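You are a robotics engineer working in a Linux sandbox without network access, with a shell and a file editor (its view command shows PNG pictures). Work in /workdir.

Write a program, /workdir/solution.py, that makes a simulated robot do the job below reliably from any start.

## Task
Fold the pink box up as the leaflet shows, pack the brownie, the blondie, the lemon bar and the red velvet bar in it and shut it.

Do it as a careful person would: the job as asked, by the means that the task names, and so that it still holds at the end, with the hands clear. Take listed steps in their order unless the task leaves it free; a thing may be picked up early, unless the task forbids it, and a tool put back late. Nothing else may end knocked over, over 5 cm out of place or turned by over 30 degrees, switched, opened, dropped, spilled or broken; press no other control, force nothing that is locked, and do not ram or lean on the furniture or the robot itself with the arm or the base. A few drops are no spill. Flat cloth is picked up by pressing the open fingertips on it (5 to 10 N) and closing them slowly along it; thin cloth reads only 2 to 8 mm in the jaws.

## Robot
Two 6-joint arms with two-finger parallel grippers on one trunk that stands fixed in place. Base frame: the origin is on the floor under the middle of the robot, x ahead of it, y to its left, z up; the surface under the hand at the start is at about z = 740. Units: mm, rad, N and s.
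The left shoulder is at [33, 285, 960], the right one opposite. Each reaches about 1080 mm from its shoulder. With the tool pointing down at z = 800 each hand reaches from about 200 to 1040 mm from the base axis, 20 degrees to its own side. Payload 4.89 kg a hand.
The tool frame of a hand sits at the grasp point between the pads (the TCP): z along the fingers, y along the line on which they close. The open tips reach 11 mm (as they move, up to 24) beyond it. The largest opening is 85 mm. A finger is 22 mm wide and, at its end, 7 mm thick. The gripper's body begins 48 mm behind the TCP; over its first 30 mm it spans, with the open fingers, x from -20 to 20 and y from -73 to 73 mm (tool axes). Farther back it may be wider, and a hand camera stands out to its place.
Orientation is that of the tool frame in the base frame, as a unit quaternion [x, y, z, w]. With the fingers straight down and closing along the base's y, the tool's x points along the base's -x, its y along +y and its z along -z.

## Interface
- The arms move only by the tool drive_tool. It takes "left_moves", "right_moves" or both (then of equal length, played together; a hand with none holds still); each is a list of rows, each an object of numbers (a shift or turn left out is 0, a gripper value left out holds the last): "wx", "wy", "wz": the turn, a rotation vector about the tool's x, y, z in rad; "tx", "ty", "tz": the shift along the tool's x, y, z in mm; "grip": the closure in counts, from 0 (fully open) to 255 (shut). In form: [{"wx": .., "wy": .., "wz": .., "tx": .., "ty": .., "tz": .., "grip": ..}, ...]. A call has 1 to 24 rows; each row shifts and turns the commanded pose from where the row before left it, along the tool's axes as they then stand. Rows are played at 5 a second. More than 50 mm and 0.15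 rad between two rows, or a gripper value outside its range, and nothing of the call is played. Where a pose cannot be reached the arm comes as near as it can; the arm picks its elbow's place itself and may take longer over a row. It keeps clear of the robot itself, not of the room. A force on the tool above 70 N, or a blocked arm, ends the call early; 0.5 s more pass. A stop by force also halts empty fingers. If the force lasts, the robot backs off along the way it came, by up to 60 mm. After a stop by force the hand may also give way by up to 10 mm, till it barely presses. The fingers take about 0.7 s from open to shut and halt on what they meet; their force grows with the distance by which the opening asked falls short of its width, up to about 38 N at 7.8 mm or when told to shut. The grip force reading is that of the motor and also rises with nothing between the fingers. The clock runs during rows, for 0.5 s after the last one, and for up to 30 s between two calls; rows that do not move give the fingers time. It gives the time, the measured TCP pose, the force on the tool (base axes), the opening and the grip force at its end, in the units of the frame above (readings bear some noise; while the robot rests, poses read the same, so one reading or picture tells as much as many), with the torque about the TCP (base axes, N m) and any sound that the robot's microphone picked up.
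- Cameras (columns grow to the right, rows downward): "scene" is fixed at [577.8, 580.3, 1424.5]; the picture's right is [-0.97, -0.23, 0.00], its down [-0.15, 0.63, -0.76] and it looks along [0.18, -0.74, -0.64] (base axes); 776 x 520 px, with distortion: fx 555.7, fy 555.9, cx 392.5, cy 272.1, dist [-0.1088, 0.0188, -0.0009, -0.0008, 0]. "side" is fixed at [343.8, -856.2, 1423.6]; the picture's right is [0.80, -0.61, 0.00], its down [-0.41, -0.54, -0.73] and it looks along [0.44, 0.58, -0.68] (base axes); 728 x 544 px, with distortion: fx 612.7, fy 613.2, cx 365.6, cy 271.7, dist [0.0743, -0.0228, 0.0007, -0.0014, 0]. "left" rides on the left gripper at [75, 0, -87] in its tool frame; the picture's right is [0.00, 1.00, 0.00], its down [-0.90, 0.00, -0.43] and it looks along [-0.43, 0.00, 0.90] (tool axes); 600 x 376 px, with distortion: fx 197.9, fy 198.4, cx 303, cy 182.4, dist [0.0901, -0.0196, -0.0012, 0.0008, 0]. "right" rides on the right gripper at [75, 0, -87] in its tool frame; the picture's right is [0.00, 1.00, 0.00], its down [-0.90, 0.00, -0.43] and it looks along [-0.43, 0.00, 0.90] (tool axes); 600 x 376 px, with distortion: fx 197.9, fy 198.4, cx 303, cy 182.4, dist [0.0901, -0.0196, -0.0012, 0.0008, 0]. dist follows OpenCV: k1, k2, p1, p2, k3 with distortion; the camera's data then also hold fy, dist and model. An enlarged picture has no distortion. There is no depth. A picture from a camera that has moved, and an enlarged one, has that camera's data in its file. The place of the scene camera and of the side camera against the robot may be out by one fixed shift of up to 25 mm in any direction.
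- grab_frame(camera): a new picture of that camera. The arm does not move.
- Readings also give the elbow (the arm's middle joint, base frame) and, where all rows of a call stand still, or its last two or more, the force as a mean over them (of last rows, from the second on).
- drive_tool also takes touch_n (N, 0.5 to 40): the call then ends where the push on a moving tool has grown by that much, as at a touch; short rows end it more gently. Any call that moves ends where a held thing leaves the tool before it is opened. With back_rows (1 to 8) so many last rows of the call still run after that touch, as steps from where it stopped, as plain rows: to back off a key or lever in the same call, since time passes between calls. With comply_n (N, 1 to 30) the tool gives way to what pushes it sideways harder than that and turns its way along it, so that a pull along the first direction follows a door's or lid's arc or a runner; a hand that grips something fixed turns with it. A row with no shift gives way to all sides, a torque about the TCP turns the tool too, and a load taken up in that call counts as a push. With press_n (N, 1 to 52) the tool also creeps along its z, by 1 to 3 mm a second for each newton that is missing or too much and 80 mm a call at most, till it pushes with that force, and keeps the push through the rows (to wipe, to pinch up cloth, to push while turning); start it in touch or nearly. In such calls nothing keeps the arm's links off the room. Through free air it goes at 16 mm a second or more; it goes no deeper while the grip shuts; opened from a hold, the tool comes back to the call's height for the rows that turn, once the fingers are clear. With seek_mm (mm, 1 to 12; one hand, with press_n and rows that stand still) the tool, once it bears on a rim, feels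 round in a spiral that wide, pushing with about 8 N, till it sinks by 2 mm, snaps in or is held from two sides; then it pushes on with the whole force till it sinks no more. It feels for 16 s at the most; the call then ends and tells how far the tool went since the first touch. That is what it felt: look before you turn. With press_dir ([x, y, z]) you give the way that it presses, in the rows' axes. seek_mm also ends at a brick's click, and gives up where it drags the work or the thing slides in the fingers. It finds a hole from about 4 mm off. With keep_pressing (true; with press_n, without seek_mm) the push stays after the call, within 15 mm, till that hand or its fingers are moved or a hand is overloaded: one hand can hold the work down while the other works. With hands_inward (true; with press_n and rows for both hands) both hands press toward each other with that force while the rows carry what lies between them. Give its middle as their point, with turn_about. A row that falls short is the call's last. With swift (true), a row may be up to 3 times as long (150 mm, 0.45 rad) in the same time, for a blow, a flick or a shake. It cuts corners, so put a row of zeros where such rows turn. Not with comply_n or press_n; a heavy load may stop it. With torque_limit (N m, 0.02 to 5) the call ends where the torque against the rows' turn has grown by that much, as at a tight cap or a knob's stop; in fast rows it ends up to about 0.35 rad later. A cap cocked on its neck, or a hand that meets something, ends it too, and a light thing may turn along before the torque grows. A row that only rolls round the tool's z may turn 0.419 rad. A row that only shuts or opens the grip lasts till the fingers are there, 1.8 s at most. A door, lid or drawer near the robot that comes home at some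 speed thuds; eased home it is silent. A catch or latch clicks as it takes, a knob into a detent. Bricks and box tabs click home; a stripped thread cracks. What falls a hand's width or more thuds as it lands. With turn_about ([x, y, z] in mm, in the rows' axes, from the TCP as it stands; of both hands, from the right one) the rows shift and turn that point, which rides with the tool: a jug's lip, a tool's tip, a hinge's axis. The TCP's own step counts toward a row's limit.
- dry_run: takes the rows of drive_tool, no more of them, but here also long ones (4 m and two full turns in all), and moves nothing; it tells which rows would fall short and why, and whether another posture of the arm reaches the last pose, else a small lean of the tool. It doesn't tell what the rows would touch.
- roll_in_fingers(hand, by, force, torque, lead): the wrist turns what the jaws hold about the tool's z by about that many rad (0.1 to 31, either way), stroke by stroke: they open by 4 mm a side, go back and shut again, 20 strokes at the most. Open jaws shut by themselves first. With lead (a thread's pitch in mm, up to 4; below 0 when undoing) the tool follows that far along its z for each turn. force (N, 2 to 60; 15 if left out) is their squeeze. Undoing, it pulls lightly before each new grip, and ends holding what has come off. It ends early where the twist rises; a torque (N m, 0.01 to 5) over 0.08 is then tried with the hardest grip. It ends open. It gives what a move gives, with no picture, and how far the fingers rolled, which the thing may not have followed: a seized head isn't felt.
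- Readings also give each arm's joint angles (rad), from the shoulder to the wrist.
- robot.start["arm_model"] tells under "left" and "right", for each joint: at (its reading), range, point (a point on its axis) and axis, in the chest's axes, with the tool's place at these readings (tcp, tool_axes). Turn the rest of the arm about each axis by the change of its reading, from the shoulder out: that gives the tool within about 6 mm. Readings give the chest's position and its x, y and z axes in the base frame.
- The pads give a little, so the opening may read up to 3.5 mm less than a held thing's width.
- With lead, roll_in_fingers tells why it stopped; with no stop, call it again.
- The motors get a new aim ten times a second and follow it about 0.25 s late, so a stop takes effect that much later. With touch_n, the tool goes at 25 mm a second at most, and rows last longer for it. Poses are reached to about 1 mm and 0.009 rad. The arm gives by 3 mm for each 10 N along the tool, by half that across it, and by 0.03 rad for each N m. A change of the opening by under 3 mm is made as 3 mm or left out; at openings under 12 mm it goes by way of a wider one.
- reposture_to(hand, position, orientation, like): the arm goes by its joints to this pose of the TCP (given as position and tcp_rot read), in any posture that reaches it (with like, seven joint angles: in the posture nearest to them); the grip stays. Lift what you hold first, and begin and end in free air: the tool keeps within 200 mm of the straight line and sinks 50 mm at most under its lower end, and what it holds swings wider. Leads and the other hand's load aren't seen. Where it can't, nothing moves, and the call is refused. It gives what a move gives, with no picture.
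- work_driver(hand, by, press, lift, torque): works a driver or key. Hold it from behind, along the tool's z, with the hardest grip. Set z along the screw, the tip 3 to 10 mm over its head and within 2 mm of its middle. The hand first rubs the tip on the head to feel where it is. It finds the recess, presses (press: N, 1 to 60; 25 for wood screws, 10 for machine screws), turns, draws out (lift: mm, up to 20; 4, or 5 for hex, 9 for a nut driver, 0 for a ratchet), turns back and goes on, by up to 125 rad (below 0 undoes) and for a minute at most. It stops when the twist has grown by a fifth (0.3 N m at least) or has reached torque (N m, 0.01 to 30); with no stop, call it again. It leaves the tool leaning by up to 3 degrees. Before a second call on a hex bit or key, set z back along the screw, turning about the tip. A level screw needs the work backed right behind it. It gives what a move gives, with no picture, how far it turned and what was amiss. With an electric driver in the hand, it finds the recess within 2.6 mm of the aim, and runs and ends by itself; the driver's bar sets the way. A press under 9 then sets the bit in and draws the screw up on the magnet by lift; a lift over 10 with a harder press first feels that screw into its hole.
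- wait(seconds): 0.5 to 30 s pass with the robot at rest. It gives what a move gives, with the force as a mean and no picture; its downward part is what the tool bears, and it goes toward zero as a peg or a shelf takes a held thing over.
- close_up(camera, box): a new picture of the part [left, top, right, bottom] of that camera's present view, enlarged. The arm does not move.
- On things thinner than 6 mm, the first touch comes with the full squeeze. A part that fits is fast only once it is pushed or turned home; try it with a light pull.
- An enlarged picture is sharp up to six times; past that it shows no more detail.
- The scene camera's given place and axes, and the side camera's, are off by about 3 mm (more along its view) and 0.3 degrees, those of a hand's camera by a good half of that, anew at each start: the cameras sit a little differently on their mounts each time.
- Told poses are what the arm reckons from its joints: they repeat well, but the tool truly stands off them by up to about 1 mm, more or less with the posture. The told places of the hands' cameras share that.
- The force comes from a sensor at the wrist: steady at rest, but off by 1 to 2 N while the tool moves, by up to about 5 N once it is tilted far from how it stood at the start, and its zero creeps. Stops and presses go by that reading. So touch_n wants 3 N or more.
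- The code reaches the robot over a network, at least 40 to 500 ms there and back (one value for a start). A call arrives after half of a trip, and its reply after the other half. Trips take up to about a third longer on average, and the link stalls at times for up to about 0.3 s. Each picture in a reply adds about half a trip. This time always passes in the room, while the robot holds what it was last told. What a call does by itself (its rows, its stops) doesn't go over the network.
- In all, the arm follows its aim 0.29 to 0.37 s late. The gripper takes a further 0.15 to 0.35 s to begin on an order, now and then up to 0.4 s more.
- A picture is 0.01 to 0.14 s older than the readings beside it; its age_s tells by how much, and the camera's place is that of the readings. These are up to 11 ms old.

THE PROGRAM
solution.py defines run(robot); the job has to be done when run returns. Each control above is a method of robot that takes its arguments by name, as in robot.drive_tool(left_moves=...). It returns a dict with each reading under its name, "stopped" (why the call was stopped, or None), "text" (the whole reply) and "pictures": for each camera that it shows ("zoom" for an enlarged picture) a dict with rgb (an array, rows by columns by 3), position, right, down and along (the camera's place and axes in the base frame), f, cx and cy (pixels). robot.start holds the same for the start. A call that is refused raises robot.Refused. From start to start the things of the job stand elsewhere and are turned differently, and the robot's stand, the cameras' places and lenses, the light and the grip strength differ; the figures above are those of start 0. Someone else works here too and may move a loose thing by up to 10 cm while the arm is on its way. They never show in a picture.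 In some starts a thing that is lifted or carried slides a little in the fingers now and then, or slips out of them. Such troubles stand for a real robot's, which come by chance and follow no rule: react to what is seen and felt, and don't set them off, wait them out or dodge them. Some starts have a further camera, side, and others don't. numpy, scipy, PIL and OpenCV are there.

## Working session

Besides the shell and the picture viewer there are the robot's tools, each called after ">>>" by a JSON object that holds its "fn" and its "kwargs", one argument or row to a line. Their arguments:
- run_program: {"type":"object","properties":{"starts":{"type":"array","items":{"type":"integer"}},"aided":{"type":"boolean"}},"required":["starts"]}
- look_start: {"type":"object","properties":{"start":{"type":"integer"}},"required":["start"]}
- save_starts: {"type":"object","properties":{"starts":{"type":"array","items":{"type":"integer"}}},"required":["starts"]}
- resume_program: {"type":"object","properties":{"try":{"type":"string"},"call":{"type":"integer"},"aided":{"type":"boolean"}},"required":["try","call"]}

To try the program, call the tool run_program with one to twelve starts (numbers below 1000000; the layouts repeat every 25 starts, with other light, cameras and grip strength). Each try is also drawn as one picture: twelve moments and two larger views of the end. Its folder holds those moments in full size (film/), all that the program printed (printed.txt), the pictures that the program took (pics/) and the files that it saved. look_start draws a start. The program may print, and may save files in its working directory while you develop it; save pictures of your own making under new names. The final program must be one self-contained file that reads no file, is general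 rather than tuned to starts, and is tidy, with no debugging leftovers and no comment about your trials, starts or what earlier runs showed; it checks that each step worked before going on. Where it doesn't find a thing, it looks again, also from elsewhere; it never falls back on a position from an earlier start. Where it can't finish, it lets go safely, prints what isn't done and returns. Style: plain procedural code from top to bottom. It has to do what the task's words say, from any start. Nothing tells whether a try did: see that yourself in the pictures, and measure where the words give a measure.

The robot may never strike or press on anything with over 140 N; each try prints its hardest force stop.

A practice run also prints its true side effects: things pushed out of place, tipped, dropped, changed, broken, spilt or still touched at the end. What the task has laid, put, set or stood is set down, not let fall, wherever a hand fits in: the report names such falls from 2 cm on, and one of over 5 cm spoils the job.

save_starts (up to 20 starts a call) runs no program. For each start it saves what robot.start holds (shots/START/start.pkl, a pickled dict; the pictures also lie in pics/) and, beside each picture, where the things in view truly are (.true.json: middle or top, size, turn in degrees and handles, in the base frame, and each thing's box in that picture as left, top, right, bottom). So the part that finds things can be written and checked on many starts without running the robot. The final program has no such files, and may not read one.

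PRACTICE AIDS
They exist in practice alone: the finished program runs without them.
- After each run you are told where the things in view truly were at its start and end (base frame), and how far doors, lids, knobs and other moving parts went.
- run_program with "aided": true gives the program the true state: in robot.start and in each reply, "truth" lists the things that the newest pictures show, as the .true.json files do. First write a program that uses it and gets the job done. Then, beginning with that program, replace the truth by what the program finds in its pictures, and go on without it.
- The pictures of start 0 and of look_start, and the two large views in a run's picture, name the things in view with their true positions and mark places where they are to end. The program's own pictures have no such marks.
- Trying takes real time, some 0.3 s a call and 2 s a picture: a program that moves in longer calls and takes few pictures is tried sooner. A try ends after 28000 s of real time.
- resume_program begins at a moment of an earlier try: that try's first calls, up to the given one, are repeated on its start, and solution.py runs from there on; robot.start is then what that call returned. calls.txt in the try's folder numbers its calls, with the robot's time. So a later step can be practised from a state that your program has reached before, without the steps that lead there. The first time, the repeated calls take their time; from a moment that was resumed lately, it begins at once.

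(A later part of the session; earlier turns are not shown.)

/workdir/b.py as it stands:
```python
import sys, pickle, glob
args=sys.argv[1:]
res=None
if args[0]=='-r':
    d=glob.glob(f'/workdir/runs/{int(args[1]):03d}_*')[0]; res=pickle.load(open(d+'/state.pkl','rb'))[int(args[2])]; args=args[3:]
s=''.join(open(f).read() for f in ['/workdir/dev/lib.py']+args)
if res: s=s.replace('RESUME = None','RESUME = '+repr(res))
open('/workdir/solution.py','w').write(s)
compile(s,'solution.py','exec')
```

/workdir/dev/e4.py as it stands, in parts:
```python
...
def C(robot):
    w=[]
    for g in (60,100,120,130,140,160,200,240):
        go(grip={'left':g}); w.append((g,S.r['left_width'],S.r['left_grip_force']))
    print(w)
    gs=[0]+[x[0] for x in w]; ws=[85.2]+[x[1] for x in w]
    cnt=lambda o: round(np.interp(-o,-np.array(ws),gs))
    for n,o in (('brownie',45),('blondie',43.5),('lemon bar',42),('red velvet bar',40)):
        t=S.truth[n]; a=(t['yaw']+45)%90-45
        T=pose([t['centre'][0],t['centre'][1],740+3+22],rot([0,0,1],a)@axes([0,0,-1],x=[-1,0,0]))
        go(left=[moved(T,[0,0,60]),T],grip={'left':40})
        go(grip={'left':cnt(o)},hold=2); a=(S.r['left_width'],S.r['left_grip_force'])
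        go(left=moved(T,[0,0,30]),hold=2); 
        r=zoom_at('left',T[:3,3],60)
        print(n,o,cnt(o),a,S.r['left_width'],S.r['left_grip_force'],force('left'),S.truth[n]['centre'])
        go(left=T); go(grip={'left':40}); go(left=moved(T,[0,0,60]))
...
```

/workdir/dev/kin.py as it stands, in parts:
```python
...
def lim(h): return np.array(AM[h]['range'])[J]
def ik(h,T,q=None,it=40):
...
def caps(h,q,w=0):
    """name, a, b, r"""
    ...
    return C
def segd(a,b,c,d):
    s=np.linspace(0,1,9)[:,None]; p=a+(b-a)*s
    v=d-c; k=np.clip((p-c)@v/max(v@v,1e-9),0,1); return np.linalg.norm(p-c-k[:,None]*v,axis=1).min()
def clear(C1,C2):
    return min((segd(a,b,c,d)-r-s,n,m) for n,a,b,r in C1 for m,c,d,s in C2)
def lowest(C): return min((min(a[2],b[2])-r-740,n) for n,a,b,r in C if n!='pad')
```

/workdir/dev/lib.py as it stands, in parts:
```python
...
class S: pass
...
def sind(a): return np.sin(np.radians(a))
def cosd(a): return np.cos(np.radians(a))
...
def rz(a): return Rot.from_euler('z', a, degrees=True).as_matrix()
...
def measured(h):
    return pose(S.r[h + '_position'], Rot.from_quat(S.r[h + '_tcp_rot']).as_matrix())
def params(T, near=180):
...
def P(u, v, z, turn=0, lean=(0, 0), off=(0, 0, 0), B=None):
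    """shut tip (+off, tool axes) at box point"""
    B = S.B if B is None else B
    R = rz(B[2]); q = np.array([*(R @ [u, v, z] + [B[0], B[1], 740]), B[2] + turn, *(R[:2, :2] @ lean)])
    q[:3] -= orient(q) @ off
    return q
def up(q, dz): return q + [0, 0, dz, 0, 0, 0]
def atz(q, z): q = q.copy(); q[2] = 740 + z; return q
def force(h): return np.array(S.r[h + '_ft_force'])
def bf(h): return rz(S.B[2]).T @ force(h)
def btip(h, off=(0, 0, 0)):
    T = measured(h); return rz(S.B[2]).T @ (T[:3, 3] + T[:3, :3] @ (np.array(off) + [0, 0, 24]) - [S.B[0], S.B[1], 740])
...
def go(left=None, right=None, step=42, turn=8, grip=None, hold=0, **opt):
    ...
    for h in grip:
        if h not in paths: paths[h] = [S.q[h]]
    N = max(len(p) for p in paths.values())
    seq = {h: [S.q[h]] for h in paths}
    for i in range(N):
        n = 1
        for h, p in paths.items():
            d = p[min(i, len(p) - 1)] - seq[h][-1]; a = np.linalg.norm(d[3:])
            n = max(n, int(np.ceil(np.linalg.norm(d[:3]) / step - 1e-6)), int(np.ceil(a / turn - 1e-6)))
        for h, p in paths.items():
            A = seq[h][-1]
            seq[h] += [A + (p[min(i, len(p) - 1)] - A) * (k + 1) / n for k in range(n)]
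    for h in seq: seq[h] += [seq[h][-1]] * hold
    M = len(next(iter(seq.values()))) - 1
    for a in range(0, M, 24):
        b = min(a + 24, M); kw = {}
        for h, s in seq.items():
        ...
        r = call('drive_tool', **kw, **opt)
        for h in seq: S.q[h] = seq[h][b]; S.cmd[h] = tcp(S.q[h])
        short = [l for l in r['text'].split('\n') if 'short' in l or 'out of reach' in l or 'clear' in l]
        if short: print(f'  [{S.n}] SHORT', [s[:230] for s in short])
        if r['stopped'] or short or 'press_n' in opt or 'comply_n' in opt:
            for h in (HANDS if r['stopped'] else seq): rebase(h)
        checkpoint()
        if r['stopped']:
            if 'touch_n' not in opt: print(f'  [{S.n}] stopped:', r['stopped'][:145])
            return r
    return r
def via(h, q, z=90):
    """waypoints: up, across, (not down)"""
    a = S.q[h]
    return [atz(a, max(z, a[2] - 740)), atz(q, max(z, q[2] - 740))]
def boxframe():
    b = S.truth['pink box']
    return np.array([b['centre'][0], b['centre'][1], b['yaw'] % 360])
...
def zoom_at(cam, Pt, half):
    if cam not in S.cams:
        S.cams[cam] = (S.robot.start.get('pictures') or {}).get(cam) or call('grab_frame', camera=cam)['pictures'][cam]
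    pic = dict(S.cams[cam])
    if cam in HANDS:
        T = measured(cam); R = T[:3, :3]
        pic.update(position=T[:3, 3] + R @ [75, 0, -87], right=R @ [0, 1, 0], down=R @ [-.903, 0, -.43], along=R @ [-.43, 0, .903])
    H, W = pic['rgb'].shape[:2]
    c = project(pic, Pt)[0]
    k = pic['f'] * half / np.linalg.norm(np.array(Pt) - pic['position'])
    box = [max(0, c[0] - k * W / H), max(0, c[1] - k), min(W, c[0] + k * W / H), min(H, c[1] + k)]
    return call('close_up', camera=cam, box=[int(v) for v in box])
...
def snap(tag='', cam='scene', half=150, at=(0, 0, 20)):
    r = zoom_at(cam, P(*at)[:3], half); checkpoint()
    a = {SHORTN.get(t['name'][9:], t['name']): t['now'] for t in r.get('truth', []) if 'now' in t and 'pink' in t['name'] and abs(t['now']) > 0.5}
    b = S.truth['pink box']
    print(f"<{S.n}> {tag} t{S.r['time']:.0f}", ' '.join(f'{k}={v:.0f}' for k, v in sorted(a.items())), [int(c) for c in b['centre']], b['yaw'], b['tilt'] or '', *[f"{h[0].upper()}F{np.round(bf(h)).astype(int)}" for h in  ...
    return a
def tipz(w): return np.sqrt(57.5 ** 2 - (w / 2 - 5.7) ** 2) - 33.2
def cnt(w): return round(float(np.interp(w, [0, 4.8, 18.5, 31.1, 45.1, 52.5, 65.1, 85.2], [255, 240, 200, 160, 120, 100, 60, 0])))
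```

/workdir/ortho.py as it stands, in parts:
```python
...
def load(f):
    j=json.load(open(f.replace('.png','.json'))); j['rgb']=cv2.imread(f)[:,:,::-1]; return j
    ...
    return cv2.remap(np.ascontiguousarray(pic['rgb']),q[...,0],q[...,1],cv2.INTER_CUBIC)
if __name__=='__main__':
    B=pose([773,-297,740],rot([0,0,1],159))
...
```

```bash
cd /workdir && cat > dev/ops.py <<'E'
FACE = (-11, 0, 0)
def press(h, u, v, turn=0, lean=(0, 0), depth=15, z=70):
    a = np.hypot(*lean)
    q = P(u, v, 2.8, turn, lean, off=FACE if a > 15 else (0, 0, 0))
    return via(h, q, z) + [up(q, 15)], up(q, -depth)
def edge_lift(h, n, c, hinge, L, top=30, roll=0, pn=18, z0=-0.5, second=True, rows=8):
    """n outward normal (box), c point along the hinge, hinge = distance of hinge along n"""
    n = np.array(n, float); t = np.array([-n[1], n[0]])
    turn = np.degrees(np.arctan2(n[1], n[0])) if n[0] > -0.5 else S.far_turn
    def Q(d, z, l=0): return P(*(n * d + t * c), z, turn, n * l, off=FACE)
    def arc(a, l=0): return Q(hinge + L * cosd(a) - 1.5, z0 + L * sind(a), l)
    go(**{h: [Q(hinge + L + 6, 12), Q(hinge + L + 6, z0), arc(0)]}, step=15)
    A = np.linspace(0, top, rows + 1)[1:]
    go(**{h: [arc(0)] * 3 + [arc(a, roll * a / top) for a in A]}, press_n=pn, press_dir=[-1, 0, 0])
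    return Q, arc
def side(s, c=0, over=170):
    h = 'right'
    Q, arc = edge_lift(h, (s, 0), s * c, 81.4, 52)
    def on(a, r): return Q(81.4 + r * cosd(a) + 1.5 * sind(a), 1.5 + r * sind(a) - 1.5 * cosd(a))
    go(right=[Q(140, 30), Q(138, 0), Q(132, 0)] + [arc(a) for a in (8, 16, 24, 32, 40)] + [Q(108, 33), Q(83, 30)] + [on(b, 42) for b in (110, 130, 145)] + [on(over - 12, 45), on(over, 45)], step=20, hold=1)
    snap(f'side {s} over')
    go(right=[on(b, 42) for b in (145, 120, 90)] + [Q(100, 50), Q(110, 75)], step=25)
def ear(h, s, e, top=160, turn=0):
    def E(a, r=42, z=22): return P(s * (83 - r * sind(a) + 12 * cosd(a)), e * (83.2 + r * cosd(a) + 12 * sind(a)), z, turn)
    go(**{h: via(h, E(-62), 75) + [E(-62)] + [E(b) for b in np.linspace(-40, top, 11)]}, hold=1)
    snap(f'ear {s} {e} over')
    go(**{h: [E(top - 25), E(top - 50), E(top - 80), E(top - 100), E(top - 100, z=75)]})
E
cat > dev/f1.py <<'E'
def front_test(**kw):
    w, q = press('right', 0, 55, 90, (0, -10))
    go(right=w, left=via('left', P(0, -215, 60, -90)) + [P(0, -215, 60, -90)], grip={'left': 255, 'right': 255})
    go(right=q, step=15)
    Q, arc = edge_lift('left', (0, -1), 0, 141, 53.3, **kw)
    print(btip('left', FACE)); snap('lift', at=(0, -130, 20), half=100)
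    go(left=[Q(205, 45), Q(215, 70)], step=20); snap('back', at=(0, -130, 20), half=100)
    go(right=up(S.q['right'], 60), left=P(0, -250, 200, -90))
def drag_test(f, g=0):
    B = S.B = boxframe(); dz = tipz(85.2 if g == 0 else 0) - 24
    def D(u, v, z, t=0): return P(u, v, z, t, off=(0, 0, dz), B=B)
    go(right=[D(0, 20, 60), D(0, 20, 10)], grip={'right': g})
    z = 2.8 - f / 2.4
    go(right=D(0, 20, z), step=5, hold=2); print(bf('right'))
    for u, v, t in ((0, 120, 0), (0, 120, -20), (-80, 120, -20), (20, 140, 5)):
        go(right=D(u, v, z, t), step=20, turn=4); print('cmd', D(u, v, z, t)[[0, 1, 3]], S.r['right_width']); snap(half=200, at=(0, 100, 0))
def slot_test():
    B = S.B = boxframe(); dz = tipz(82) - 24
    def D(u, v, z, t=0):
        q = P(0, -80.5, z, -90, (0, -40), off=(-11, 0, dz), B=B + [0, 0, t]); return q + [*(rz(B[2]) @ [u, v, 0]), 0, 0, 0]
    go(right=via('right', D(0, 0, 60)) + [D(0, 4, 8)], grip={'right': cnt(82)})
    go(right=D(0, 4, -4), step=2, touch_n=3); print('card', btip('right', (-11, 0, dz)))
    go(right=[D(0, 0, 8)], step=5)
    go(right=D(0, 0, -4), step=2, touch_n=3); print('slot', btip('right', (-11, 0, dz)))
    z = -2
    go(right=D(0, 0, z), step=5, hold=2); print(bf('right')); snap(cam='right', half=80, at=(0, -80, 0))
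    for u, v, t in ((0, 100, 0), (0, 100, -20), (-80, 100, -20), (20, 120, 5)):
        go(right=D(u, v, z, t), step=20, turn=4); print('cmd', (B[:2] + (rz(B[2]) @ [u, v, 0])[:2]), B[2] + t); snap(half=200, at=(0, 100, 0))
def seq():
    w, q = press('left', 40, 45, 100, (-7, 40), 17)
    go(left=w, right=via('right', P(-150, 45, 60, S.far_turn)) + [P(-150, 45, 60, S.far_turn)], grip={'left': 255, 'right': 255})
    go(left=q, step=15)
    side(-1, 45); snap('far')
    w, q = press('left', -20, 0, 90, (0, 40), 17, z=20)
    go(left=w, right=via('right', P(150, 30, 75, 0), 100) + [P(150, 30, 75, 0)])
    go(left=q, step=15)
    side(1, 30); snap('near')
    S.B = boxframe()
    w, q = press('left', 0, -112, 0, (0, 0), 12, z=80)
    go(left=w); go(left=q, step=15)
    ear('right', 1, 1); ear('right', -1, 1); snap('back ears')
    w, q = press('right', 0, 112, 0, (0, 0), 12, z=80)
    go(right=w, left=atz(S.q['left'], 75)); go(right=q, step=15)
    ear('left', -1, -1); ear('left', 1, -1); snap('front ears')
def main(robot):
    S.B = boxframe(); S.far_turn = -180
    if S.key == 677: seq()
    if S.key == 636: front_test(top=45); drag_test(8)
    if S.key == 539: front_test(top=45, roll=25); drag_test(20)
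    if S.key == 616: front_test(top=45, pn=28); slot_test()
E
python3 b.py dev/ops.py dev/f1.py
```

```text
(no output)
```

>>> {"fn": "run_program", "kwargs": {
  "starts": [6,31,56,81],
  "aided": true
}}

```text
start 6: the program crashed; ended at 7 s after 2 calls; force stops 0; side effects: none; picture: runs/017_start6/film.png
truly, at the start (base frame, mm): pink box middle [737.0, -62.0, 741.0], turned 175.0 degrees; brownie middle [864.0, 246.0, 753.0], turned -81.0 degrees; pink box inside top [737.0, -64.0, 743.0], turned 175.0 degrees; blondie middle [919.0, 82.0, 753.0], turned -46.0 degrees; lemon bar middle [739.0, 204.0, 753.0], turned -145.0 degrees; red velvet bar middle [673.0, 279.0, 753.0], turned -77.0 degrees; teal stop peg middle [750.0, 445.0, 761.0], turned 180.0 degrees; peg block middle [750.0, 445.0, 747.0], turned -90.0 degrees; letter t tile middle [715.0, 515.0, 752.0], turned -102.0 degrees; letter a tile middle [785.0, 515.0, 752.0], turned -70.0 degrees; pink box right back ear middle [621.0, -165.0, 741.0], turned to 0.0 degrees (shut 90.0, open 0.0); letter y tile middle [855.0, 515.0, 752.0], turned -74.0 degrees; pink box right side middle [630.0, -54.0, 741.0], turned to -0.0 degrees (shut 90.0, open 0.0); pink box right lid wing middle [622.0, -276.0, 741.0], turned to 0.0 degrees (shut 90.0, open 0.0); letter n tile middle [835.0, 585.0, 752.0], turned -108.0 degrees; pink box inner wall middle [751.0, 107.0, 741.0], turned to -0.0 degrees (shut 90.0, open 0.0)
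truly, at the end (base frame, mm): pink box middle [737.0, -62.0, 741.0], turned 175.0 degrees; brownie middle [864.0, 246.0, 753.0], turned -81.0 degrees; pink box inside top [737.0, -64.0, 743.0], turned 175.0 degrees; blondie middle [919.0, 82.0, 753.0], turned -46.0 degrees; lemon bar middle [739.0, 204.0, 753.0], turned -145.0 degrees; red velvet bar middle [673.0, 279.0, 753.0], turned -77.0 degrees; pink box right side middle [630.0, -54.0, 741.0], turned to -0.0 degrees (shut 90.0, open 0.0); pink box left side middle [844.0, -71.0, 741.0], turned to 0.0 degrees (shut 90.0, open 0.0); pink box left back ear middle [835.0, -182.0, 741.0], turned to 0.0 degrees (shut 90.0, open 0.0); pink box front wall middle [746.0, 50.0, 741.0], turned to -0.0 degrees (shut 90.0, open 0.0); pink box back wall middle [728.0, -174.0, 741.0], turned to -0.0 degrees (shut 90.0, open 0.0); pink box right front ear middle [639.0, 58.0, 741.0], turned to -0.0 degrees (shut 90.0, open 0.0); pink box right back ear middle [621.0, -165.0, 741.0], turned to 0.0 degrees (shut 90.0, open 0.0); pink box wall top middle [748.0, 78.0, 741.0], turned to -0.0 degrees (shut 90.0, open 0.0); pink box inner wall middle [751.0, 107.0, 741.0], turned to -0.0 degrees (shut 90.0, open 0.0); pink box left front ear middle [853.0, 41.0, 741.0], turned to -0.0 degrees (shut 90.0, open 0.0)
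truly, parts that move: pink box right back ear turns from 90 (shut) to 0 (open) degrees: 0 at the start, 0 to 0 on the way, 0 at the end; pink box right side turns from 90 (shut) to 0 (open) degrees: -0 at the start, -0 to -0 on the way, -0 at the end; pink box right lid wing turns from 90 (shut) to 0 (open) degrees: 0 at the start, 0 to 0 on the way, 0 at the end; pink box inner wall turns from 90 (shut) to 0 (open) degrees: -0 at the start, -0 to -0 on the way, -0 at the end; pink box left side turns from 90 (shut) to 0 (open) degrees: 0 at the start, 0 to 0 on the way, 0 at the end; pink box left back ear turns from 90 (shut) to 0 (open) degrees: 0 at the start, 0 to 0 on the way, 0 at the end; pink box front wall turns from 90 (shut) to 0 (open) degrees: -0 at the start, -0 to -0 on the way, -0 at the end; pink box back wall turns from 90 (shut) to 0 (open) degrees: -0 at the start, -0 to -0 on the way, -0 at the end
  [1] SHORT ['right hand out of reach, approached as far as the arm can: row 23 (row 23: joint 6 at its end (1 is at the shoulder); short by 12.0 mm and 0.105 rad)']
Traceback (most recent call last):
  File "solution.py", line 52, in run
    try: main(robot)
         ~~~~^^^^^^^
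  File "solution.py", line 218, in main
    if S.key == 677: seq()
                     ~~~^^
  File "solution.py", line 202, in seq
    go(left=w, right=via('right', P(-150, 45, 60, S.far_turn)) + [P(-150, 45, 60, S.far_turn)], grip={'left': 255, 'right': 255})
    ~~^^^^^^^^^^^^^^^^^^^^^^^^^^^^^^^^^^^^^^^^^^^^^^^^^^^^^^^^^^^^^^^^^^^^^^^^^^^^^^^^^^^^^^^^^^^^^^^^^^^^^^^^^^^^^^^^^^^^^^^^^^^
  File "solution.py", line 99, in go
    r = call('drive_tool', **kw, **opt)
  File "solution.py", line 59, in call
    t0 = time.time(); r = getattr(S.robot, name)(**kw); S.n += 1
                          ~~~~~~~~~~~~~~~~~~~~~~^^^^^^
Refused: row 1 steps farther than a row can; nothing moved

start 31: the program ran to its end; ended at 28 s after 18 calls; force stops 0; side effects: treat box is still touched; treat box back is still touched; picture: runs/017_start31/film.png
truly, at the start (base frame, mm): pink box middle [737.0, -62.0, 741.0], turned 175.0 degrees; brownie middle [864.0, 246.0, 753.0], turned -81.0 degrees; pink box inside top [737.0, -64.0, 743.0], turned 175.0 degrees; blondie middle [919.0, 82.0, 753.0], turned -46.0 degrees; lemon bar middle [739.0, 204.0, 753.0], turned -145.0 degrees; red velvet bar middle [673.0, 279.0, 753.0], turned -77.0 degrees; pink box right back ear middle [621.0, -165.0, 741.0], turned to 0.0 degrees (shut 90.0, open 0.0); pink box right lid wing middle [622.0, -276.0, 741.0], turned to 0.0 degrees (shut 90.0, open 0.0); pink box right side middle [630.0, -54.0, 741.0], turned to -0.0 degrees (shut 90.0, open 0.0); pink box back wall middle [728.0, -174.0, 741.0], turned to -0.0 degrees (shut 90.0, open 0.0); teal stop peg middle [750.0, 445.0, 761.0], turned 180.0 degrees; pink box lid middle [719.0, -281.0, 741.0], turned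 to 0.0 degrees (shut 90.0, open 0.0); peg block middle [750.0, 445.0, 747.0], turned -90.0 degrees; letter t tile middle [715.0, 515.0, 752.0], turned -102.0 degrees; pink box right front ear middle [639.0, 58.0, 741.0], turned to -0.0 degrees (shut 90.0, open 0.0); letter a tile middle [785.0, 515.0, 752.0], turned -70.0 degrees
truly, at the end (base frame, mm): pink box middle [715.0, -129.0, 741.0], turned -176.0 degrees; brownie middle [864.0, 246.0, 753.0], turned -81.0 degrees; pink box inside top [715.0, -131.0, 743.0], turned -176.0 degrees; blondie middle [919.0, 82.0, 753.0], turned -46.0 degrees; lemon bar middle [739.0, 204.0, 753.0], turned -145.0 degrees; red velvet bar middle [673.0, 279.0, 753.0], turned -77.0 degrees; pink box back wall middle [722.0, -241.0, 741.0], turned to 0.0 degrees (shut 90.0, open 0.0); pink box right back ear middle [615.0, -248.0, 742.0], turned to 0.3 degrees (shut 90.0, open 0.0); pink box right side middle [608.0, -136.0, 742.0], turned to 0.4 degrees (shut 90.0, open 0.0); pink box left back ear middle [829.0, -233.0, 742.0], turned to 0.5 degrees (shut 90.0, open 0.0); pink box left side middle [821.0, -122.0, 742.0], turned to 0.5 degrees (shut 90.0, open 0.0); pink box lid middle [729.0, -348.0, 741.0], turned to -0.0 degrees (shut 90.0, open 0.0); pink box right lid wing middle [633.0, -358.0, 742.0], turned to 0.3 degrees (shut 90.0, open 0.0); pink box front wall middle [707.0, -17.0, 742.0], turned to 0.0 degrees (shut 90.0, open 0.0); pink box left lid wing middle [826.0, -345.0, 742.0], turned to 0.3 degrees (shut 90.0, open 0.0); pink box right front ear middle [600.0, -24.0, 742.0], turned to 0.0 degrees (shut 90.0, open 0.0)
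truly, parts that move: pink box right back ear turns from 90 (shut) to 0 (open) degrees: 0 at the start, 0 to 0.3 on the way, 0.3 at the end; pink box right lid wing turns from 90 (shut) to 0 (open) degrees: 0 at the start, 0 to 0.3 on the way, 0.3 at the end; pink box right side turns from 90 (shut) to 0 (open) degrees: -0 at the start, -0 to 0.4 on the way, 0.4 at the end; pink box back wall turns from 90 (shut) to 0 (open) degrees: -0 at the start, -0 to 0.1 on the way, 0 at the end; pink box lid turns from 90 (shut) to 0 (open) degrees: 0 at the start, -0.1 to 0 on the way, -0 at the end; pink box right front ear turns from 90 (shut) to 0 (open) degrees: -0 at the start, -0 to -0 on the way, 0 at the end; pink box inner wall turns from 90 (shut) to 0 (open) degrees: -0 at the start, -0 to 26 on the way, 7.4 at the end; pink box wall top turns from 90 (shut) to 0 (open) degrees: -0 at the start, -0 to 23.1 on the way, 5.9 at the end
[  -1.6 -175.7   39.7]
<5> lift t12 h2=23 h3=26 [738, -63, 741] 175.0  LF[-1 -9  4] RF[ 8  4 37]
<7> back t13 h2=6 h3=7 [738, -63, 741] 175.0  LF[ 0  0 -1] RF[ 9  4 37]
[ 3.7  1.  10. ]
cmd [ 727.5 -182.5  175. ] 86.0
<12>  t22 h2=6 [735, -117, 741] 176.0  LF[0 0 0] RF[ 1 -4  5]
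cmd [ 727.5 -182.5  155. ] 86.0
<14>  t24 h2=6 [735, -117, 741] 176.0  LF[0 0 0] RF[ 0 -1  7]
cmd [ 807.2 -189.5  155. ] 86.8
<16>  t26  [789, -126, 741] 175.0  LF[ 0 -1 -1] RF[ 5 -1  8]
cmd [ 705.9 -200.7  180. ] 86.8
<18>  t28  [715, -129, 741] -176.0  LF[0 0 0] RF[-3 -1  6]

start 56: the program ran to its end; ended at 29 s after 18 calls; force stops 0; side effects: treat box is still touched; treat box back is still touched; picture: runs/017_start56/film.png
truly, at the start (base frame, mm): pink box middle [737.0, -62.0, 741.0], turned 175.0 degrees; brownie middle [864.0, 246.0, 753.0], turned -81.0 degrees; pink box inside top [737.0, -64.0, 743.0], turned 175.0 degrees; blondie middle [919.0, 82.0, 753.0], turned -46.0 degrees; lemon bar middle [739.0, 204.0, 753.0], turned -145.0 degrees; red velvet bar middle [673.0, 279.0, 753.0], turned -77.0 degrees; pink box right lid wing middle [622.0, -276.0, 741.0], turned to 0.0 degrees (shut 90.0, open 0.0); pink box lid middle [719.0, -281.0, 741.0], turned to 0.0 degrees (shut 90.0, open 0.0); pink box right back ear middle [621.0, -165.0, 741.0], turned to 0.0 degrees (shut 90.0, open 0.0); pink box back wall middle [728.0, -174.0, 741.0], turned to -0.0 degrees (shut 90.0, open 0.0); pink box right front ear middle [639.0, 58.0, 741.0], turned to -0.0 degrees (shut 90.0, open 0.0); pink box lid flap middle [711.0, -383.0, 741.0], turned to 0.0 degrees (shut 90.0, open 0.0); pink box left lid wing middle [816.0, -292.0, 741.0], turned to 0.0 degrees (shut 90.0, open 0.0); pink box inner wall middle [751.0, 107.0, 741.0], turned to -0.0 degrees (shut 90.0, open 0.0); pink box left back ear middle [835.0, -182.0, 741.0], turned to 0.0 degrees (shut 90.0, open 0.0); pink box wall top middle [748.0, 78.0, 741.0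], turned to -0.0 degrees (shut 90.0, open 0.0)
truly, at the end (base frame, mm): pink box middle [719.0, -149.0, 741.0], turned -177.0 degrees; brownie middle [864.0, 246.0, 753.0], turned -81.0 degrees; pink box inside top [719.0, -150.0, 743.0], turned -177.0 degrees; blondie middle [919.0, 82.0, 753.0], turned -46.0 degrees; lemon bar middle [739.0, 204.0, 753.0], turned -145.0 degrees; red velvet bar middle [673.0, 279.0, 753.0], turned -77.0 degrees; pink box back wall middle [726.0, -261.0, 741.0], turned to 0.0 degrees (shut 90.0, open 0.0); pink box right side middle [612.0, -155.0, 742.0], turned to 0.8 degrees (shut 90.0, open 0.0); pink box right back ear middle [619.0, -267.0, 742.0], turned to 0.9 degrees (shut 90.0, open 0.0); pink box left side middle [826.0, -142.0, 742.0], turned to 0.6 degrees (shut 90.0, open 0.0); pink box left back ear middle [833.0, -254.0, 742.0], turned to 0.4 degrees (shut 90.0, open 0.0); pink box front wall middle [712.0, -37.0, 742.0], turned to 0.0 degrees (shut 90.0, open 0.0); pink box lid middle [732.0, -368.0, 741.0], turned to -0.0 degrees (shut 90.0, open 0.0); pink box right front ear middle [606.0, -43.0, 742.0], turned to 0.1 degrees (shut 90.0, open 0.0); pink box right lid wing middle [636.0, -377.0, 742.0], turned to 0.3 degrees (shut 90.0, open 0.0); pink box wall top middle [711.0, -8.0, 742.0], turned to 7.1 degrees (shut 90.0, open 0.0)
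truly, parts that move: pink box right lid wing turns from 90 (shut) to 0 (open) degrees: 0 at the start, 0 to 0.3 on the way, 0.3 at the end; pink box lid turns from 90 (shut) to 0 (open) degrees: 0 at the start, -0.1 to 0 on the way, -0 at the end; pink box right back ear turns from 90 (shut) to 0 (open) degrees: 0 at the start, 0 to 0.9 on the way, 0.9 at the end; pink box back wall turns from 90 (shut) to 0 (open) degrees: -0 at the start, -0 to 0.1 on the way, 0 at the end; pink box right front ear turns from 90 (shut) to 0 (open) degrees: -0 at the start, -0 to 0.1 on the way, 0.1 at the end; pink box lid flap turns from 90 (shut) to 0 (open) degrees: 0 at the start, 0 to 0 on the way, 0 at the end; pink box left lid wing turns from 90 (shut) to 0 (open) degrees: 0 at the start, 0 to 0 on the way, 0 at the end; pink box inner wall turns from 90 (shut) to 0 (open) degrees: -0 at the start, -0 to 17.8 on the way, 2.8 at the end
[  -0.2 -177.4   39.9]
<5> lift t11 h1=1 h2=26 h3=18 [738, -64, 741] 175.0  LF[-1 -9  2] RF[ 7  4 32]
<7> back t14 h2=7 h3=3 [738, -63, 741] 175.0  LF[0 0 0] RF[ 7  4 33]
[ 5.   1.9 15.8]
cmd [ 727.5 -182.5  175. ] 86.6
<12>  t24 h2=7 [733, -135, 741] 176.0  LF[ 1  0 -1] RF[ 0 -7 13]
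cmd [ 727.5 -182.5  155. ] 87.7
<14>  t26 h2=7 [734, -136, 741] 176.0  LF[ 1  0 -1] RF[-1 -1 11]
cmd [ 807.2 -189.5  155. ] 88.1
<16>  t27 eNB=1 far=1 h2=7 near=1 [796, -146, 741] 175.0  LF[1 0 0] RF[ 5 -1 10]
cmd [ 705.9 -200.7  180. ] 88.1
<18>  t29 eNB=1 far=1 h2=7 near=1 [719, -149, 741] -177.0  LF[ 1 -1 -1] RF[-5 -1 10]

start 81: the program ran to its end; ended at 38 s after 23 calls; force stops 0; side effects: treat box is still touched; picture: runs/017_start81/film.png
truly, at the start (base frame, mm): pink box middle [737.0, -62.0, 741.0], turned 175.0 degrees; brownie middle [864.0, 246.0, 753.0], turned -81.0 degrees; pink box inside top [737.0, -64.0, 743.0], turned 175.0 degrees; blondie middle [919.0, 82.0, 753.0], turned -46.0 degrees; lemon bar middle [739.0, 204.0, 753.0], turned -145.0 degrees; red velvet bar middle [673.0, 279.0, 753.0], turned -77.0 degrees; pink box right back ear middle [621.0, -165.0, 741.0], turned to 0.0 degrees (shut 90.0, open 0.0); pink box right side middle [630.0, -54.0, 741.0], turned to -0.0 degrees (shut 90.0, open 0.0); pink box back wall middle [728.0, -174.0, 741.0], turned to -0.0 degrees (shut 90.0, open 0.0); teal stop peg middle [750.0, 445.0, 761.0], turned 180.0 degrees; pink box right lid wing middle [622.0, -276.0, 741.0], turned to 0.0 degrees (shut 90.0, open 0.0); letter t tile middle [715.0, 515.0, 752.0], turned -102.0 degrees; peg block middle [750.0, 445.0, 747.0], turned -90.0 degrees; pink box lid middle [719.0, -281.0, 741.0], turned to 0.0 degrees (shut 90.0, open 0.0); pink box right front ear middle [639.0, 58.0, 741.0], turned to -0.0 degrees (shut 90.0, open 0.0); letter a tile middle [785.0, 515.0, 752.0], turned -70.0 degrees
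truly, at the end (base frame, mm): pink box middle [725.0, -168.0, 741.0], turned 172.0 degrees; brownie middle [864.0, 246.0, 753.0], turned -81.0 degrees; pink box inside top [725.0, -170.0, 743.0], turned 172.0 degrees; blondie middle [919.0, 82.0, 753.0], turned -46.0 degrees; lemon bar middle [739.0, 204.0, 753.0], turned -145.0 degrees; red velvet bar middle [673.0, 279.0, 753.0], turned -77.0 degrees; pink box front wall middle [740.0, -57.0, 742.0], turned to 0.1 degrees (shut 90.0, open 0.0); pink box wall top middle [744.0, -29.0, 742.0], turned to -0.8 degrees (shut 90.0, open 0.0); pink box right front ear middle [634.0, -42.0, 742.0], turned to 0.1 degrees (shut 90.0, open 0.0); pink box right side middle [619.0, -154.0, 742.0], turned to 0.2 degrees (shut 90.0, open 0.0); pink box inner wall middle [748.0, -1.0, 748.0], turned to 15.7 degrees (shut 90.0, open 0.0); pink box left front ear middle [846.0, -72.0, 742.0], turned to 0.2 degrees (shut 90.0, open 0.0); pink box left side middle [831.0, -183.0, 742.0], turned to 0.3 degrees (shut 90.0, open 0.0); pink box back wall middle [709.0, -280.0, 741.0], turned to 0.0 degrees (shut 90.0, open 0.0); pink box right back ear middle [604.0, -264.0, 742.0], turned to 0.1 degrees (shut 90.0, open 0.0); pink box left back ear middle [815.0, -294.0, 742.0], turned to 0.1 degrees (shut 90.0, open 0.0)
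truly, parts that move: pink box right back ear turns from 90 (shut) to 0 (open) degrees: 0 at the start, 0 to 0.1 on the way, 0.1 at the end; pink box right side turns from 90 (shut) to 0 (open) degrees: -0 at the start, -0 to 0.2 on the way, 0.2 at the end; pink box back wall turns from 90 (shut) to 0 (open) degrees: -0 at the start, -0 to 0.1 on the way, 0 at the end; pink box right lid wing turns from 90 (shut) to 0 (open) degrees: 0 at the start, 0 to 0 on the way, -0 at the end; pink box lid turns from 90 (shut) to 0 (open) degrees: 0 at the start, -0.1 to 0 on the way, -0 at the end; pink box right front ear turns from 90 (shut) to 0 (open) degrees: -0 at the start, -0 to 0.1 on the way, 0.1 at the end; pink box inner wall turns from 90 (shut) to 0 (open) degrees: -0 at the start, -0 to 41.6 on the way, 15.7 at the end; pink box wall top turns from 90 (shut) to 0 (open) degrees: -0 at the start, -0.8 to 11.6 on the way, -0.8 at the end
[  -1.3 -171.    41.4]
<5> lift t12 h2=12 h3=42 [738, -65, 741] 175.0  LF[  2 -12  10] RF[ 4  9 31]
<7> back t13 h2=-1 h3=16 [738, -65, 741] 175.0  LF[0 0 0] RF[ 5  9 32]
card [ -0.3 -77.3   2.8]
slot [ -0.1 -80.    0.9]
[-0.7 -0.2  5.3]
<15>  t29 h2=-1 h3=16 [738, -64, 741] 175.0  LF[ 0 -1  0] RF[-1  0  5]
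cmd [ 729.3 -163.6] 175.0
<17>  t31 h2=-1 h3=16 [729, -159, 742] 176.0  LF[0 0 0] RF[ 1 -5 10]
cmd [ 729.3 -163.6] 155.0
<19>  t33 h2=-1 h3=16 [732, -161, 741] 166.0  LF[0 0 0] RF[3 0 9]
  [20] stopped: stopped in row 4 (right hand): the held thing left the tool; the commanded pose is now the measured one
cmd [ 809.  -170.6] 155.0
<21>  t35 h2=-1 h3=16 [782, -160, 742] 160.0  LF[0 0 0] RF[1 1 3]
cmd [ 707.6 -181.8] 180.0
<23>  t37 h2=-1 h3=16 [725, -168, 741] 172.0  LF[0 0 0] RF[-3 -1  8]
```

```bash
cd /workdir && python3 - <<'E'
import pickle,numpy as np
np.set_printoptions(precision=3,suppress=True,linewidth=200)
d=pickle.load(open('/workdir/shots/0/start.pkl','rb'))
for h in ('left','right'):
    m=d['arm_model'][h]; print(h)
    for k in ('at','range','point','axis'): print(k,np.array(m[k]).tolist())
E
cat runs/017_start81/real.txt | cut -c1-200
```

```text
left
at [0.1967, 0.05009, 0.0, 1.74707, 1.79717, 1.57097, 0.19635]
range [[-2.96706, 2.96706], [-1.65806, 1.95477], [0.0, 0.0], [0.03491, 2.86234], [-1.15192, 4.76475], [-2.96706, 2.96706], [-3.05433, 3.05433]]
point [[60.0, 420.0, 0.0], [33.0, 284.7, 0.0], [33.0, 284.7, 0.0], [79.5, 409.0, 424.5], [454.2, 334.3, 336.5], [429.3, 209.7, 336.5], [527.4, 190.2, 236.5]]
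axis [[0.0, 0.0, -1.0], [0.1955, 0.9807, 0.0], [0.0, 0.0, 0.0], [0.1955, 0.9807, 0.0], [-0.1955, -0.9807, 0.0], [0.9807, -0.1955, -0.0001], [0.0001, -0.0001, 1.0]]
right
at [-0.09599, 0.33824, 0.0, 1.50884, 1.84761, 1.5708, -0.09582]
range [[-2.96706, 2.96706], [-1.65806, 1.95477], [0.0, 0.0], [0.03491, 2.86234], [-1.15192, 4.76475], [-2.96706, 2.96706], [-3.05433, 3.05433]]
point [[60.0, -420.0, 0.0], [73.2, -282.6, 0.0], [73.2, -282.6, 0.0], [201.1, -426.5, 400.9], [576.5, -462.7, 294.0], [588.6, -336.2, 294.0], [688.2, -345.8, 194.1]]
axis [[0.0, 0.0, 1.0], [0.0958, 0.9954, 0.0], [0.0, 0.0, 0.0], [0.0958, 0.9954, 0.0], [-0.0958, -0.9954, 0.0], [-0.9954, 0.0958, -0.0007], [0.0007, 0.0, -1.0]]
1 drive_tool 4.9 4.8 []
2 drive_tool 1.4 5.9 []
3 drive_tool 5.9 8.7 []
4 drive_tool 7.3 11.6 []
5 close_up 1.8 None ['5.74 times; it has an f, cx and cy of its own']
6 drive_tool 3.2 13.2 []
7 close_up 1.3 None ['5.74 times; it has an f, cx and cy of its own']
8 drive_tool 2.9 15.7 []
9 drive_tool 6.6 21.3 []
10 drive_tool 2.6 23.0 []
11 drive_tool 2.4 24.6 ["stopped in row 5 (right hand): the force on the tool changed by as much as was asked; the commanded pose now lies on the row's line, as far along as the tool got"]
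12 drive_tool 1.9 25.7 []
13 drive_tool 3.0 27.6 ["stopped in row 6 (right hand): the force on the tool changed by as much as was asked; the commanded pose now lies on the row's line, as far along as the tool got"]
14 drive_tool 3.3 28.9 []
15 close_up 1.0 None ['1.63 times; it has an f, cx and cy of its own']
16 drive_tool 3.5 30.7 []
17 close_up 1.4 None ['2.57 times; it has an f, cx and cy of its own']
18 drive_tool 6.4 32.9 []
19 close_up 1.9 None ['2.57 times; it has an f, cx and cy of its own']
20 drive_tool 4.2 35.0 ['stopped in row 4 (right hand): the held thing left the tool; the commanded pose is now the measured one']
21 close_up 1.3 None ['2.57 times; it has an f, cx and cy of its own']
22 drive_tool 5.0 37.4 []
23 close_up 1.4 None ['2.57 times; it has an f, cx and cy of its own']
```

```bash
cd /workdir
cat > fake.py <<'E'
"""kinematic dry run of solution.py: reach, joint limits, clearance between the arms"""
import sys, pickle, json, glob, numpy as np, runpy, os
sys.path.insert(0, '/workdir/dev'); import kin
from scipy.spatial.transform import Rotation as Rot
class Fake:
    class Refused(Exception): pass
    def __init__(s, n, box=None):
        s.start = d = pickle.load(open(f'/workdir/shots/{n}/start.pkl', 'rb')); T = {}
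        for f in glob.glob(f'/workdir/shots/{n}/pics/*.true.json'):
            for t in json.load(open(f))['things']: T[t['name']] = t
        if box: T['pink box'].update(centre=[box[0], box[1], 741], yaw=box[2])
        d['truth'] = s.truth = list(T.values())
        s.q = {h: np.array(d[h + '_joint angles'])[kin.J] for h in ('left', 'right')}
        s.T = {}; s.w = {'left': 85.2, 'right': 85.2}; s.t = 0; s.n = 0; s.verbose = True; s.worst = (999,)
        for h in s.q:
            T = np.eye(4); T[:3, :3] = Rot.from_quat(d[h + '_tcp_rot']).as_matrix(); T[:3, 3] = d[h + '_position']; s.T[h] = T
    def reply(s):
        r = dict(time=s.t, stopped=None, text='', truth=s.truth, pictures={})
        for h in s.q:
            r.update({h + '_position': s.T[h][:3, 3].tolist(), h + '_tcp_rot': Rot.from_matrix(s.T[h][:3, :3]).as_quat().tolist(), h + '_ft_force': [0, 0, 0], h + '_ft_torque': [0, 0, 0], h + '_width': s.w[h], h + '_grip_force': 0})
        return r
    def drive_tool(s, left_moves=None, right_moves=None, **kw):
        s.n += 1; M = {h: m for h, m in (('left', left_moves), ('right', right_moves)) if m}
        N = len(next(iter(M.values()))); assert 1 <= N <= 24; s.t += N * .2 + .8
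        msg = {}; best = (999,); k = 3 if kw.get('swift') else 1
        for i in range(N):
            for h, m in M.items():
                r = m[i]; w = np.array([r.get(k, 0) for k in ('wx', 'wy', 'wz')]); t = np.array([r.get(k, 0) for k in ('tx', 'ty', 'tz')])
                if np.linalg.norm(t) > 50 * k or (np.linalg.norm(w) > .15 * k and not (np.linalg.norm(t) < 1e-3 and np.linalg.norm(w[:2]) < 1e-6 and abs(w[2]) < .419)): msg[h + ' ROW TOO LONG'] = (i, np.linalg.norm(t).round(), np.linalg.norm(w).round(3))
                D = np.eye(4); D[:3, :3] = Rot.from_rotvec(w).as_matrix(); D[:3, 3] = t; s.T[h] = s.T[h] @ D
                if 'grip' in r: s.w[h] = float(np.interp(r['grip'], [0, 60, 100, 120, 160, 200, 240, 255], [85.2, 65.1, 52.5, 45.1, 31.1, 18.5, 4.8, 0]))
                s.q[h], e = kin.ik(h, s.T[h], s.q[h])
                L = kin.lim(h); mar = np.minimum(s.q[h] - L[:, 0], L[:, 1] - s.q[h])
                if e > 1: msg[h + ' SHORT'] = (i, round(e), s.T[h][:3, 3].round().tolist())
                for j in range(6):
                    if mar[j] < (0.25 if j == 2 else 0.1): msg[f'{h} j{j+1}'] = (i, round(mar[j], 2))
            C = {h: kin.caps(h, s.q[h], s.w[h]) for h in s.q}
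            best = min(best, (*kin.clear(C['left'], C['right']), i))
        if best[0] < 25: msg['clear'] = (round(best[0]), *best[1:])
        s.worst = min(s.worst, best)
        if msg: print(f'   FAKE call {s.n}', msg)
        return s.reply()
    def close_up(s, **kw): s.n += 1; return s.reply()
    def wait(s, **kw): s.n += 1; return s.reply()
    def grab_frame(s, camera): s.n += 1; r = s.reply(); r['pictures'] = {camera: s.start['pictures'][camera]}; return r
if __name__ == '__main__':
    os.makedirs('/tmp/fk', exist_ok=True); os.chdir('/tmp/fk')
    for a in sys.argv[1:]:
        a = [float(x) for x in a.split(',')]; print('== start', a)
        f = Fake(int(a[0]), a[1:] or None); runpy.run_path('/workdir/solution.py')['run'](f); print('time', round(f.t), 'worst', f.worst)
E
python3 - <<'E'
import re
s=open('/workdir/dev/kin.py').read()
s=s[:s.index('def segd')]+'''def clear(C1,C2):
    A=np.array([c[1] for c in C1]);B=np.array([c[2] for c in C1]);r=np.array([c[3] for c in C1])
    C=np.array([c[1] for c in C2]);D=np.array([c[2] for c in C2]);s=np.array([c[3] for c in C2])
    p=(A[:,None]+(B-A)[:,None]*np.linspace(0,1,13)[None,:,None])[:,:,None]-C
    v=D-C; k=np.clip((p*v).sum(-1)/np.maximum((v*v).sum(-1),1e-9),0,1)
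    d=np.linalg.norm(p-k[...,None]*v,axis=-1).min(1)-r[:,None]-s
    i,j=np.unravel_index(d.argmin(),d.shape); return float(d[i,j]),C1[i][0],C2[j][0]
def lowest(C): return min((min(a[2],b[2])-r-740,n) for n,a,b,r in C if n!='pad')
'''
open('/workdir/dev/kin.py','w').write(s)
s=open('/workdir/dev/lib.py').read()
s=s.replace("int(np.ceil(np.linalg.norm(d[:3]) / step - 1e-6))","int(np.ceil(max(np.linalg.norm(d[:3]) / step, (np.linalg.norm(d[:3]) + 0.42 * np.linalg.norm(d[4:])) / 47) - 1e-6))")
s=s.replace("""            if 'touch_n' not in opt: print(f'  [{S.n}] stopped:', r['stopped'][:145])
            return r""","""            if 'touch_n' not in opt: print(f'  [{S.n}] stopped:', r['stopped'][:145])
            return r
        if short: raise RuntimeError('short')""")
open('/workdir/dev/lib.py','w').write(s)
E
cat > dev/ops.py <<'E'
FACE = (-11, 0, 0)
def press(h, u, v, turn=0, lean=(0, 0), depth=15, z=70):
    a = np.hypot(*lean)
    q = P(u, v, 2.8, turn, lean, off=FACE if a > 15 else (0, 0, 0))
    return via(h, q, z) + [up(q, 15)], up(q, -depth)
def shift(target):
    """pinch the bridge between the slots and slide the blank"""
    def G(B, z, dv=0, w=53): return P(0, -80.5 + dv, z, -90, (0, -40), off=(-11, 0, tipz(w) - 24), B=B)
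    B = S.B
    go(right=via('right', G(B, 60)) + [G(B, 8, w=62)], grip={'right': cnt(62)})
    go(right=G(B, -4, w=62), step=2, touch_n=3); z = btip('right', (-11, 0, tipz(62) - 24))[2]; print('slot z', z, S.r['right_width'])
    go(right=G(B, z - 0.5), grip={'right': cnt(46)}, hold=4); print('pinch', S.r['right_width'], S.r['right_grip_force'], bf('right'))
    path = [G(B + (target - B) * s, z + 0.3) for s in np.linspace(0, 1, 9)]
    go(right=path, step=20, turn=4); print('moved', S.r['right_width'], S.r['right_grip_force'], bf('right'))
    go(grip={'right': cnt(60)}, hold=2)
    go(right=G(target, 70))
    S.B = target; snap('shifted', half=220); print(target)
    if S.r['right_grip_force'] or S.r['right_width'] != 59.9 or 1: S.B = boxframe() if not S.fake else target
def edge_lift(h, n, c, c2, hinge, L, turn, face=-1, rest=20):
    n = np.array(n, float); t = np.array([0, 1] if n[0] else [1, 0]); F = (11 * face, 0, 0)
    def Q(d, z, c=c2): return P(*(n * d + t * c), z, turn, off=F)
    def arc(a, z0, c): return Q(hinge + L * cosd(a) + 2.5, z0 + L * sind(a), c)
    go(**{h: [Q(hinge + L + 5, 12, c), arc(0, 0.5, c)]}, step=15)
    go(**{h: [arc(0, .5, c)] * 4 + [arc(a, .5, c) for a in np.linspace(0, 45, 9)[1:]]}, press_n=18, press_dir=[face, 0, 0])
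    print(' pass 1', btip(h, F), bf(h))
    z0 = 2 - L * sind(rest - 4)
    go(**{h: [Q(hinge + L + 6, 36, c), Q(hinge + L + 6, 10), arc(rest - 4, z0, c2)]}, step=25)
    go(**{h: [arc(rest - 4, z0, c2)] * 3 + [arc(a, z0, c2) for a in np.linspace(rest - 4, 48, 7)[1:]]}, press_n=10, press_dir=[face, 0, 0])
    print(' pass 2', btip(h, F), bf(h))
    return Q
def side(s, c, c2, over=170):
    Q = edge_lift('right', (s, 0), c, c2, 81.4, 52, 0, face=-s)
    def on(a, r): return Q(81.4 + r * cosd(a) + 1.5 * sind(a), 1.5 + r * sind(a) - 1.5 * cosd(a))
    go(right=[Q(100, 28), Q(83, 32)] + [on(b, 42) for b in (110, 130, 145)] + [on(over - 12, 45), on(over, 45)], step=20, hold=1)
    snap(f'side {s} over')
    go(right=[on(b, 42) for b in (145, 120, 90)] + [Q(100, 50), Q(110, 75)], step=25)
def ear(h, s, e, top=160, turn=0):
    def E(a, r=42, z=22): return P(s * (83 - r * sind(a) + 12 * cosd(a)), e * (83.2 + r * cosd(a) + 12 * sind(a)), z, turn)
    go(**{h: via(h, E(-62), 75) + [E(-62)] + [E(b) for b in np.linspace(-40, top, 11)]}, hold=1)
    snap(f'ear {s} {e} over')
    go(**{h: [E(top - 25), E(top - 50), E(top - 80), E(top - 100), E(top - 100, z=75)]})
def sides():
    w, q = press('left', -35, -10, 90, (0, 40), 17)
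    go(left=w, right=via('right', P(150, 10, 60)) + [P(150, 10, 60)], grip={'left': 255, 'right': 255})
    go(left=q, step=15)
    side(1, 10, 30); snap('near')
    go(right=[P(120, 100, 90), P(-120, 100, 90), P(-150, 50, 60)])
    w, q = press('left', 20, -15, 90, (0, 40), 17, z=15)
    go(left=w); go(left=q, step=15)
    side(-1, 5, 50); snap('far')
def ears():
    w, q = press('left', 0, -112, 0, (0, 0), 12, z=80)
    go(left=w); go(left=q, step=15)
    ear('right', -1, 1); ear('right', 1, 1); snap('back ears')
    w, q = press('right', 0, 112, 0, (0, 0), 12, z=80)
    go(right=w, left=atz(S.q['left'], 75)); go(right=q, step=15)
    ear('left', -1, -1); ear('left', 1, -1); snap('front ears')
def front_up():
    w, q = press('right', 0, 55, 90, (0, -10), 15, z=80)
    go(right=w, left=via('left', P(0, -215, 75, -90)) + [P(0, -215, 75, -90)])
    go(right=q, step=15)
    Q = edge_lift('left', (0, -1), 0, 0, 141, 53.3, -90, rest=13)
    go(left=[Q(165, 32), Q(150, 40), Q(125, 42), Q(105, 42), Q(88, 42)], step=15, hold=1); snap('front up', at=(0, -80, 40), half=110)
    go(left=[Q(110, 42), Q(150, 42), Q(185, 42), Q(195, 130)], step=30); snap('front rest', at=(0, -80, 40), half=110)
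E
cat > dev/f2.py <<'E'
def main(robot):
    S.B = boxframe(); S.fake = not hasattr(robot, 'work_driver')
    shift(np.array({677: [680, -200, 180], 636: [745, -141, 180], 539: [760, -220, 150]}[S.key], float))
    if S.key == 539:
        shift(np.array([740, -180, 205.])); return
    sides(); ears(); front_up()
E
python3 b.py dev/ops.py dev/f2.py && time python3 fake.py 6 31 56 | grep -v '^<\|pass\|slot\|pinch\|moved'
```

```text
== start [6.0]
[ 680. -200.  180.]
   FAKE call 40 {'left j3': (5, np.float64(0.24))}
time 107 worst (26.562227979649634, 'cam', 'cam', 5)
== start [31.0]
[ 745. -141.  180.]
   FAKE call 40 {'left SHORT': (6, 245, [871.0, -49.0, 786.0]), 'left j3': (7, np.float64(0.07))}
time 108 worst (26.569526418758215, 'cam', 'cam', 5)
== start [56.0]
[ 760. -220.  150.]
[ 740. -180.  205.]
time 29 worst (227.94890202469475, 'link', 'cam', 11)
real	0m3.546s
user	0m2.416s
sys	0m0.158s
```

```bash
cd /workdir && python3 - <<'E'
s=open('dev/ops.py').read()
s=s.replace("def E(a, r=42, z=22): return P(s * (83 - r * sind(a) + 12 * cosd(a)), e * (83.2 + r * cosd(a) + 12 * sind(a)), z, turn)","def E(a, r=42, z=22): return reach(h, P(s * (83 - r * sind(a) + 12 * cosd(a)), e * (83.2 + r * cosd(a) + 12 * sind(a)), z, turn))")
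s=s.replace("def shift(","""def reach(h, q):
    d = q[:2] - (60, 420 if h == 'left' else -420); r = np.hypot(*d)
    q = q.copy(); q[4:] += d / r * max(0, r - 890 + 0.2 * (q[2] - 760)) / 4.5
    return q
def shift(""")
open('dev/ops.py','w').write(s)
E
python3 b.py dev/ops.py dev/f2.py && time python3 fake.py 6 31 | grep -v '^<\|pass\|slot\|pinch\|moved'
```

```text
== start [6.0]
[ 680. -200.  180.]
time 107 worst (26.562227979649634, 'cam', 'cam', 5)
== start [31.0]
[ 745. -141.  180.]
time 108 worst (26.569526418758215, 'cam', 'cam', 5)
real	0m2.676s
user	0m2.173s
sys	0m0.065s
```

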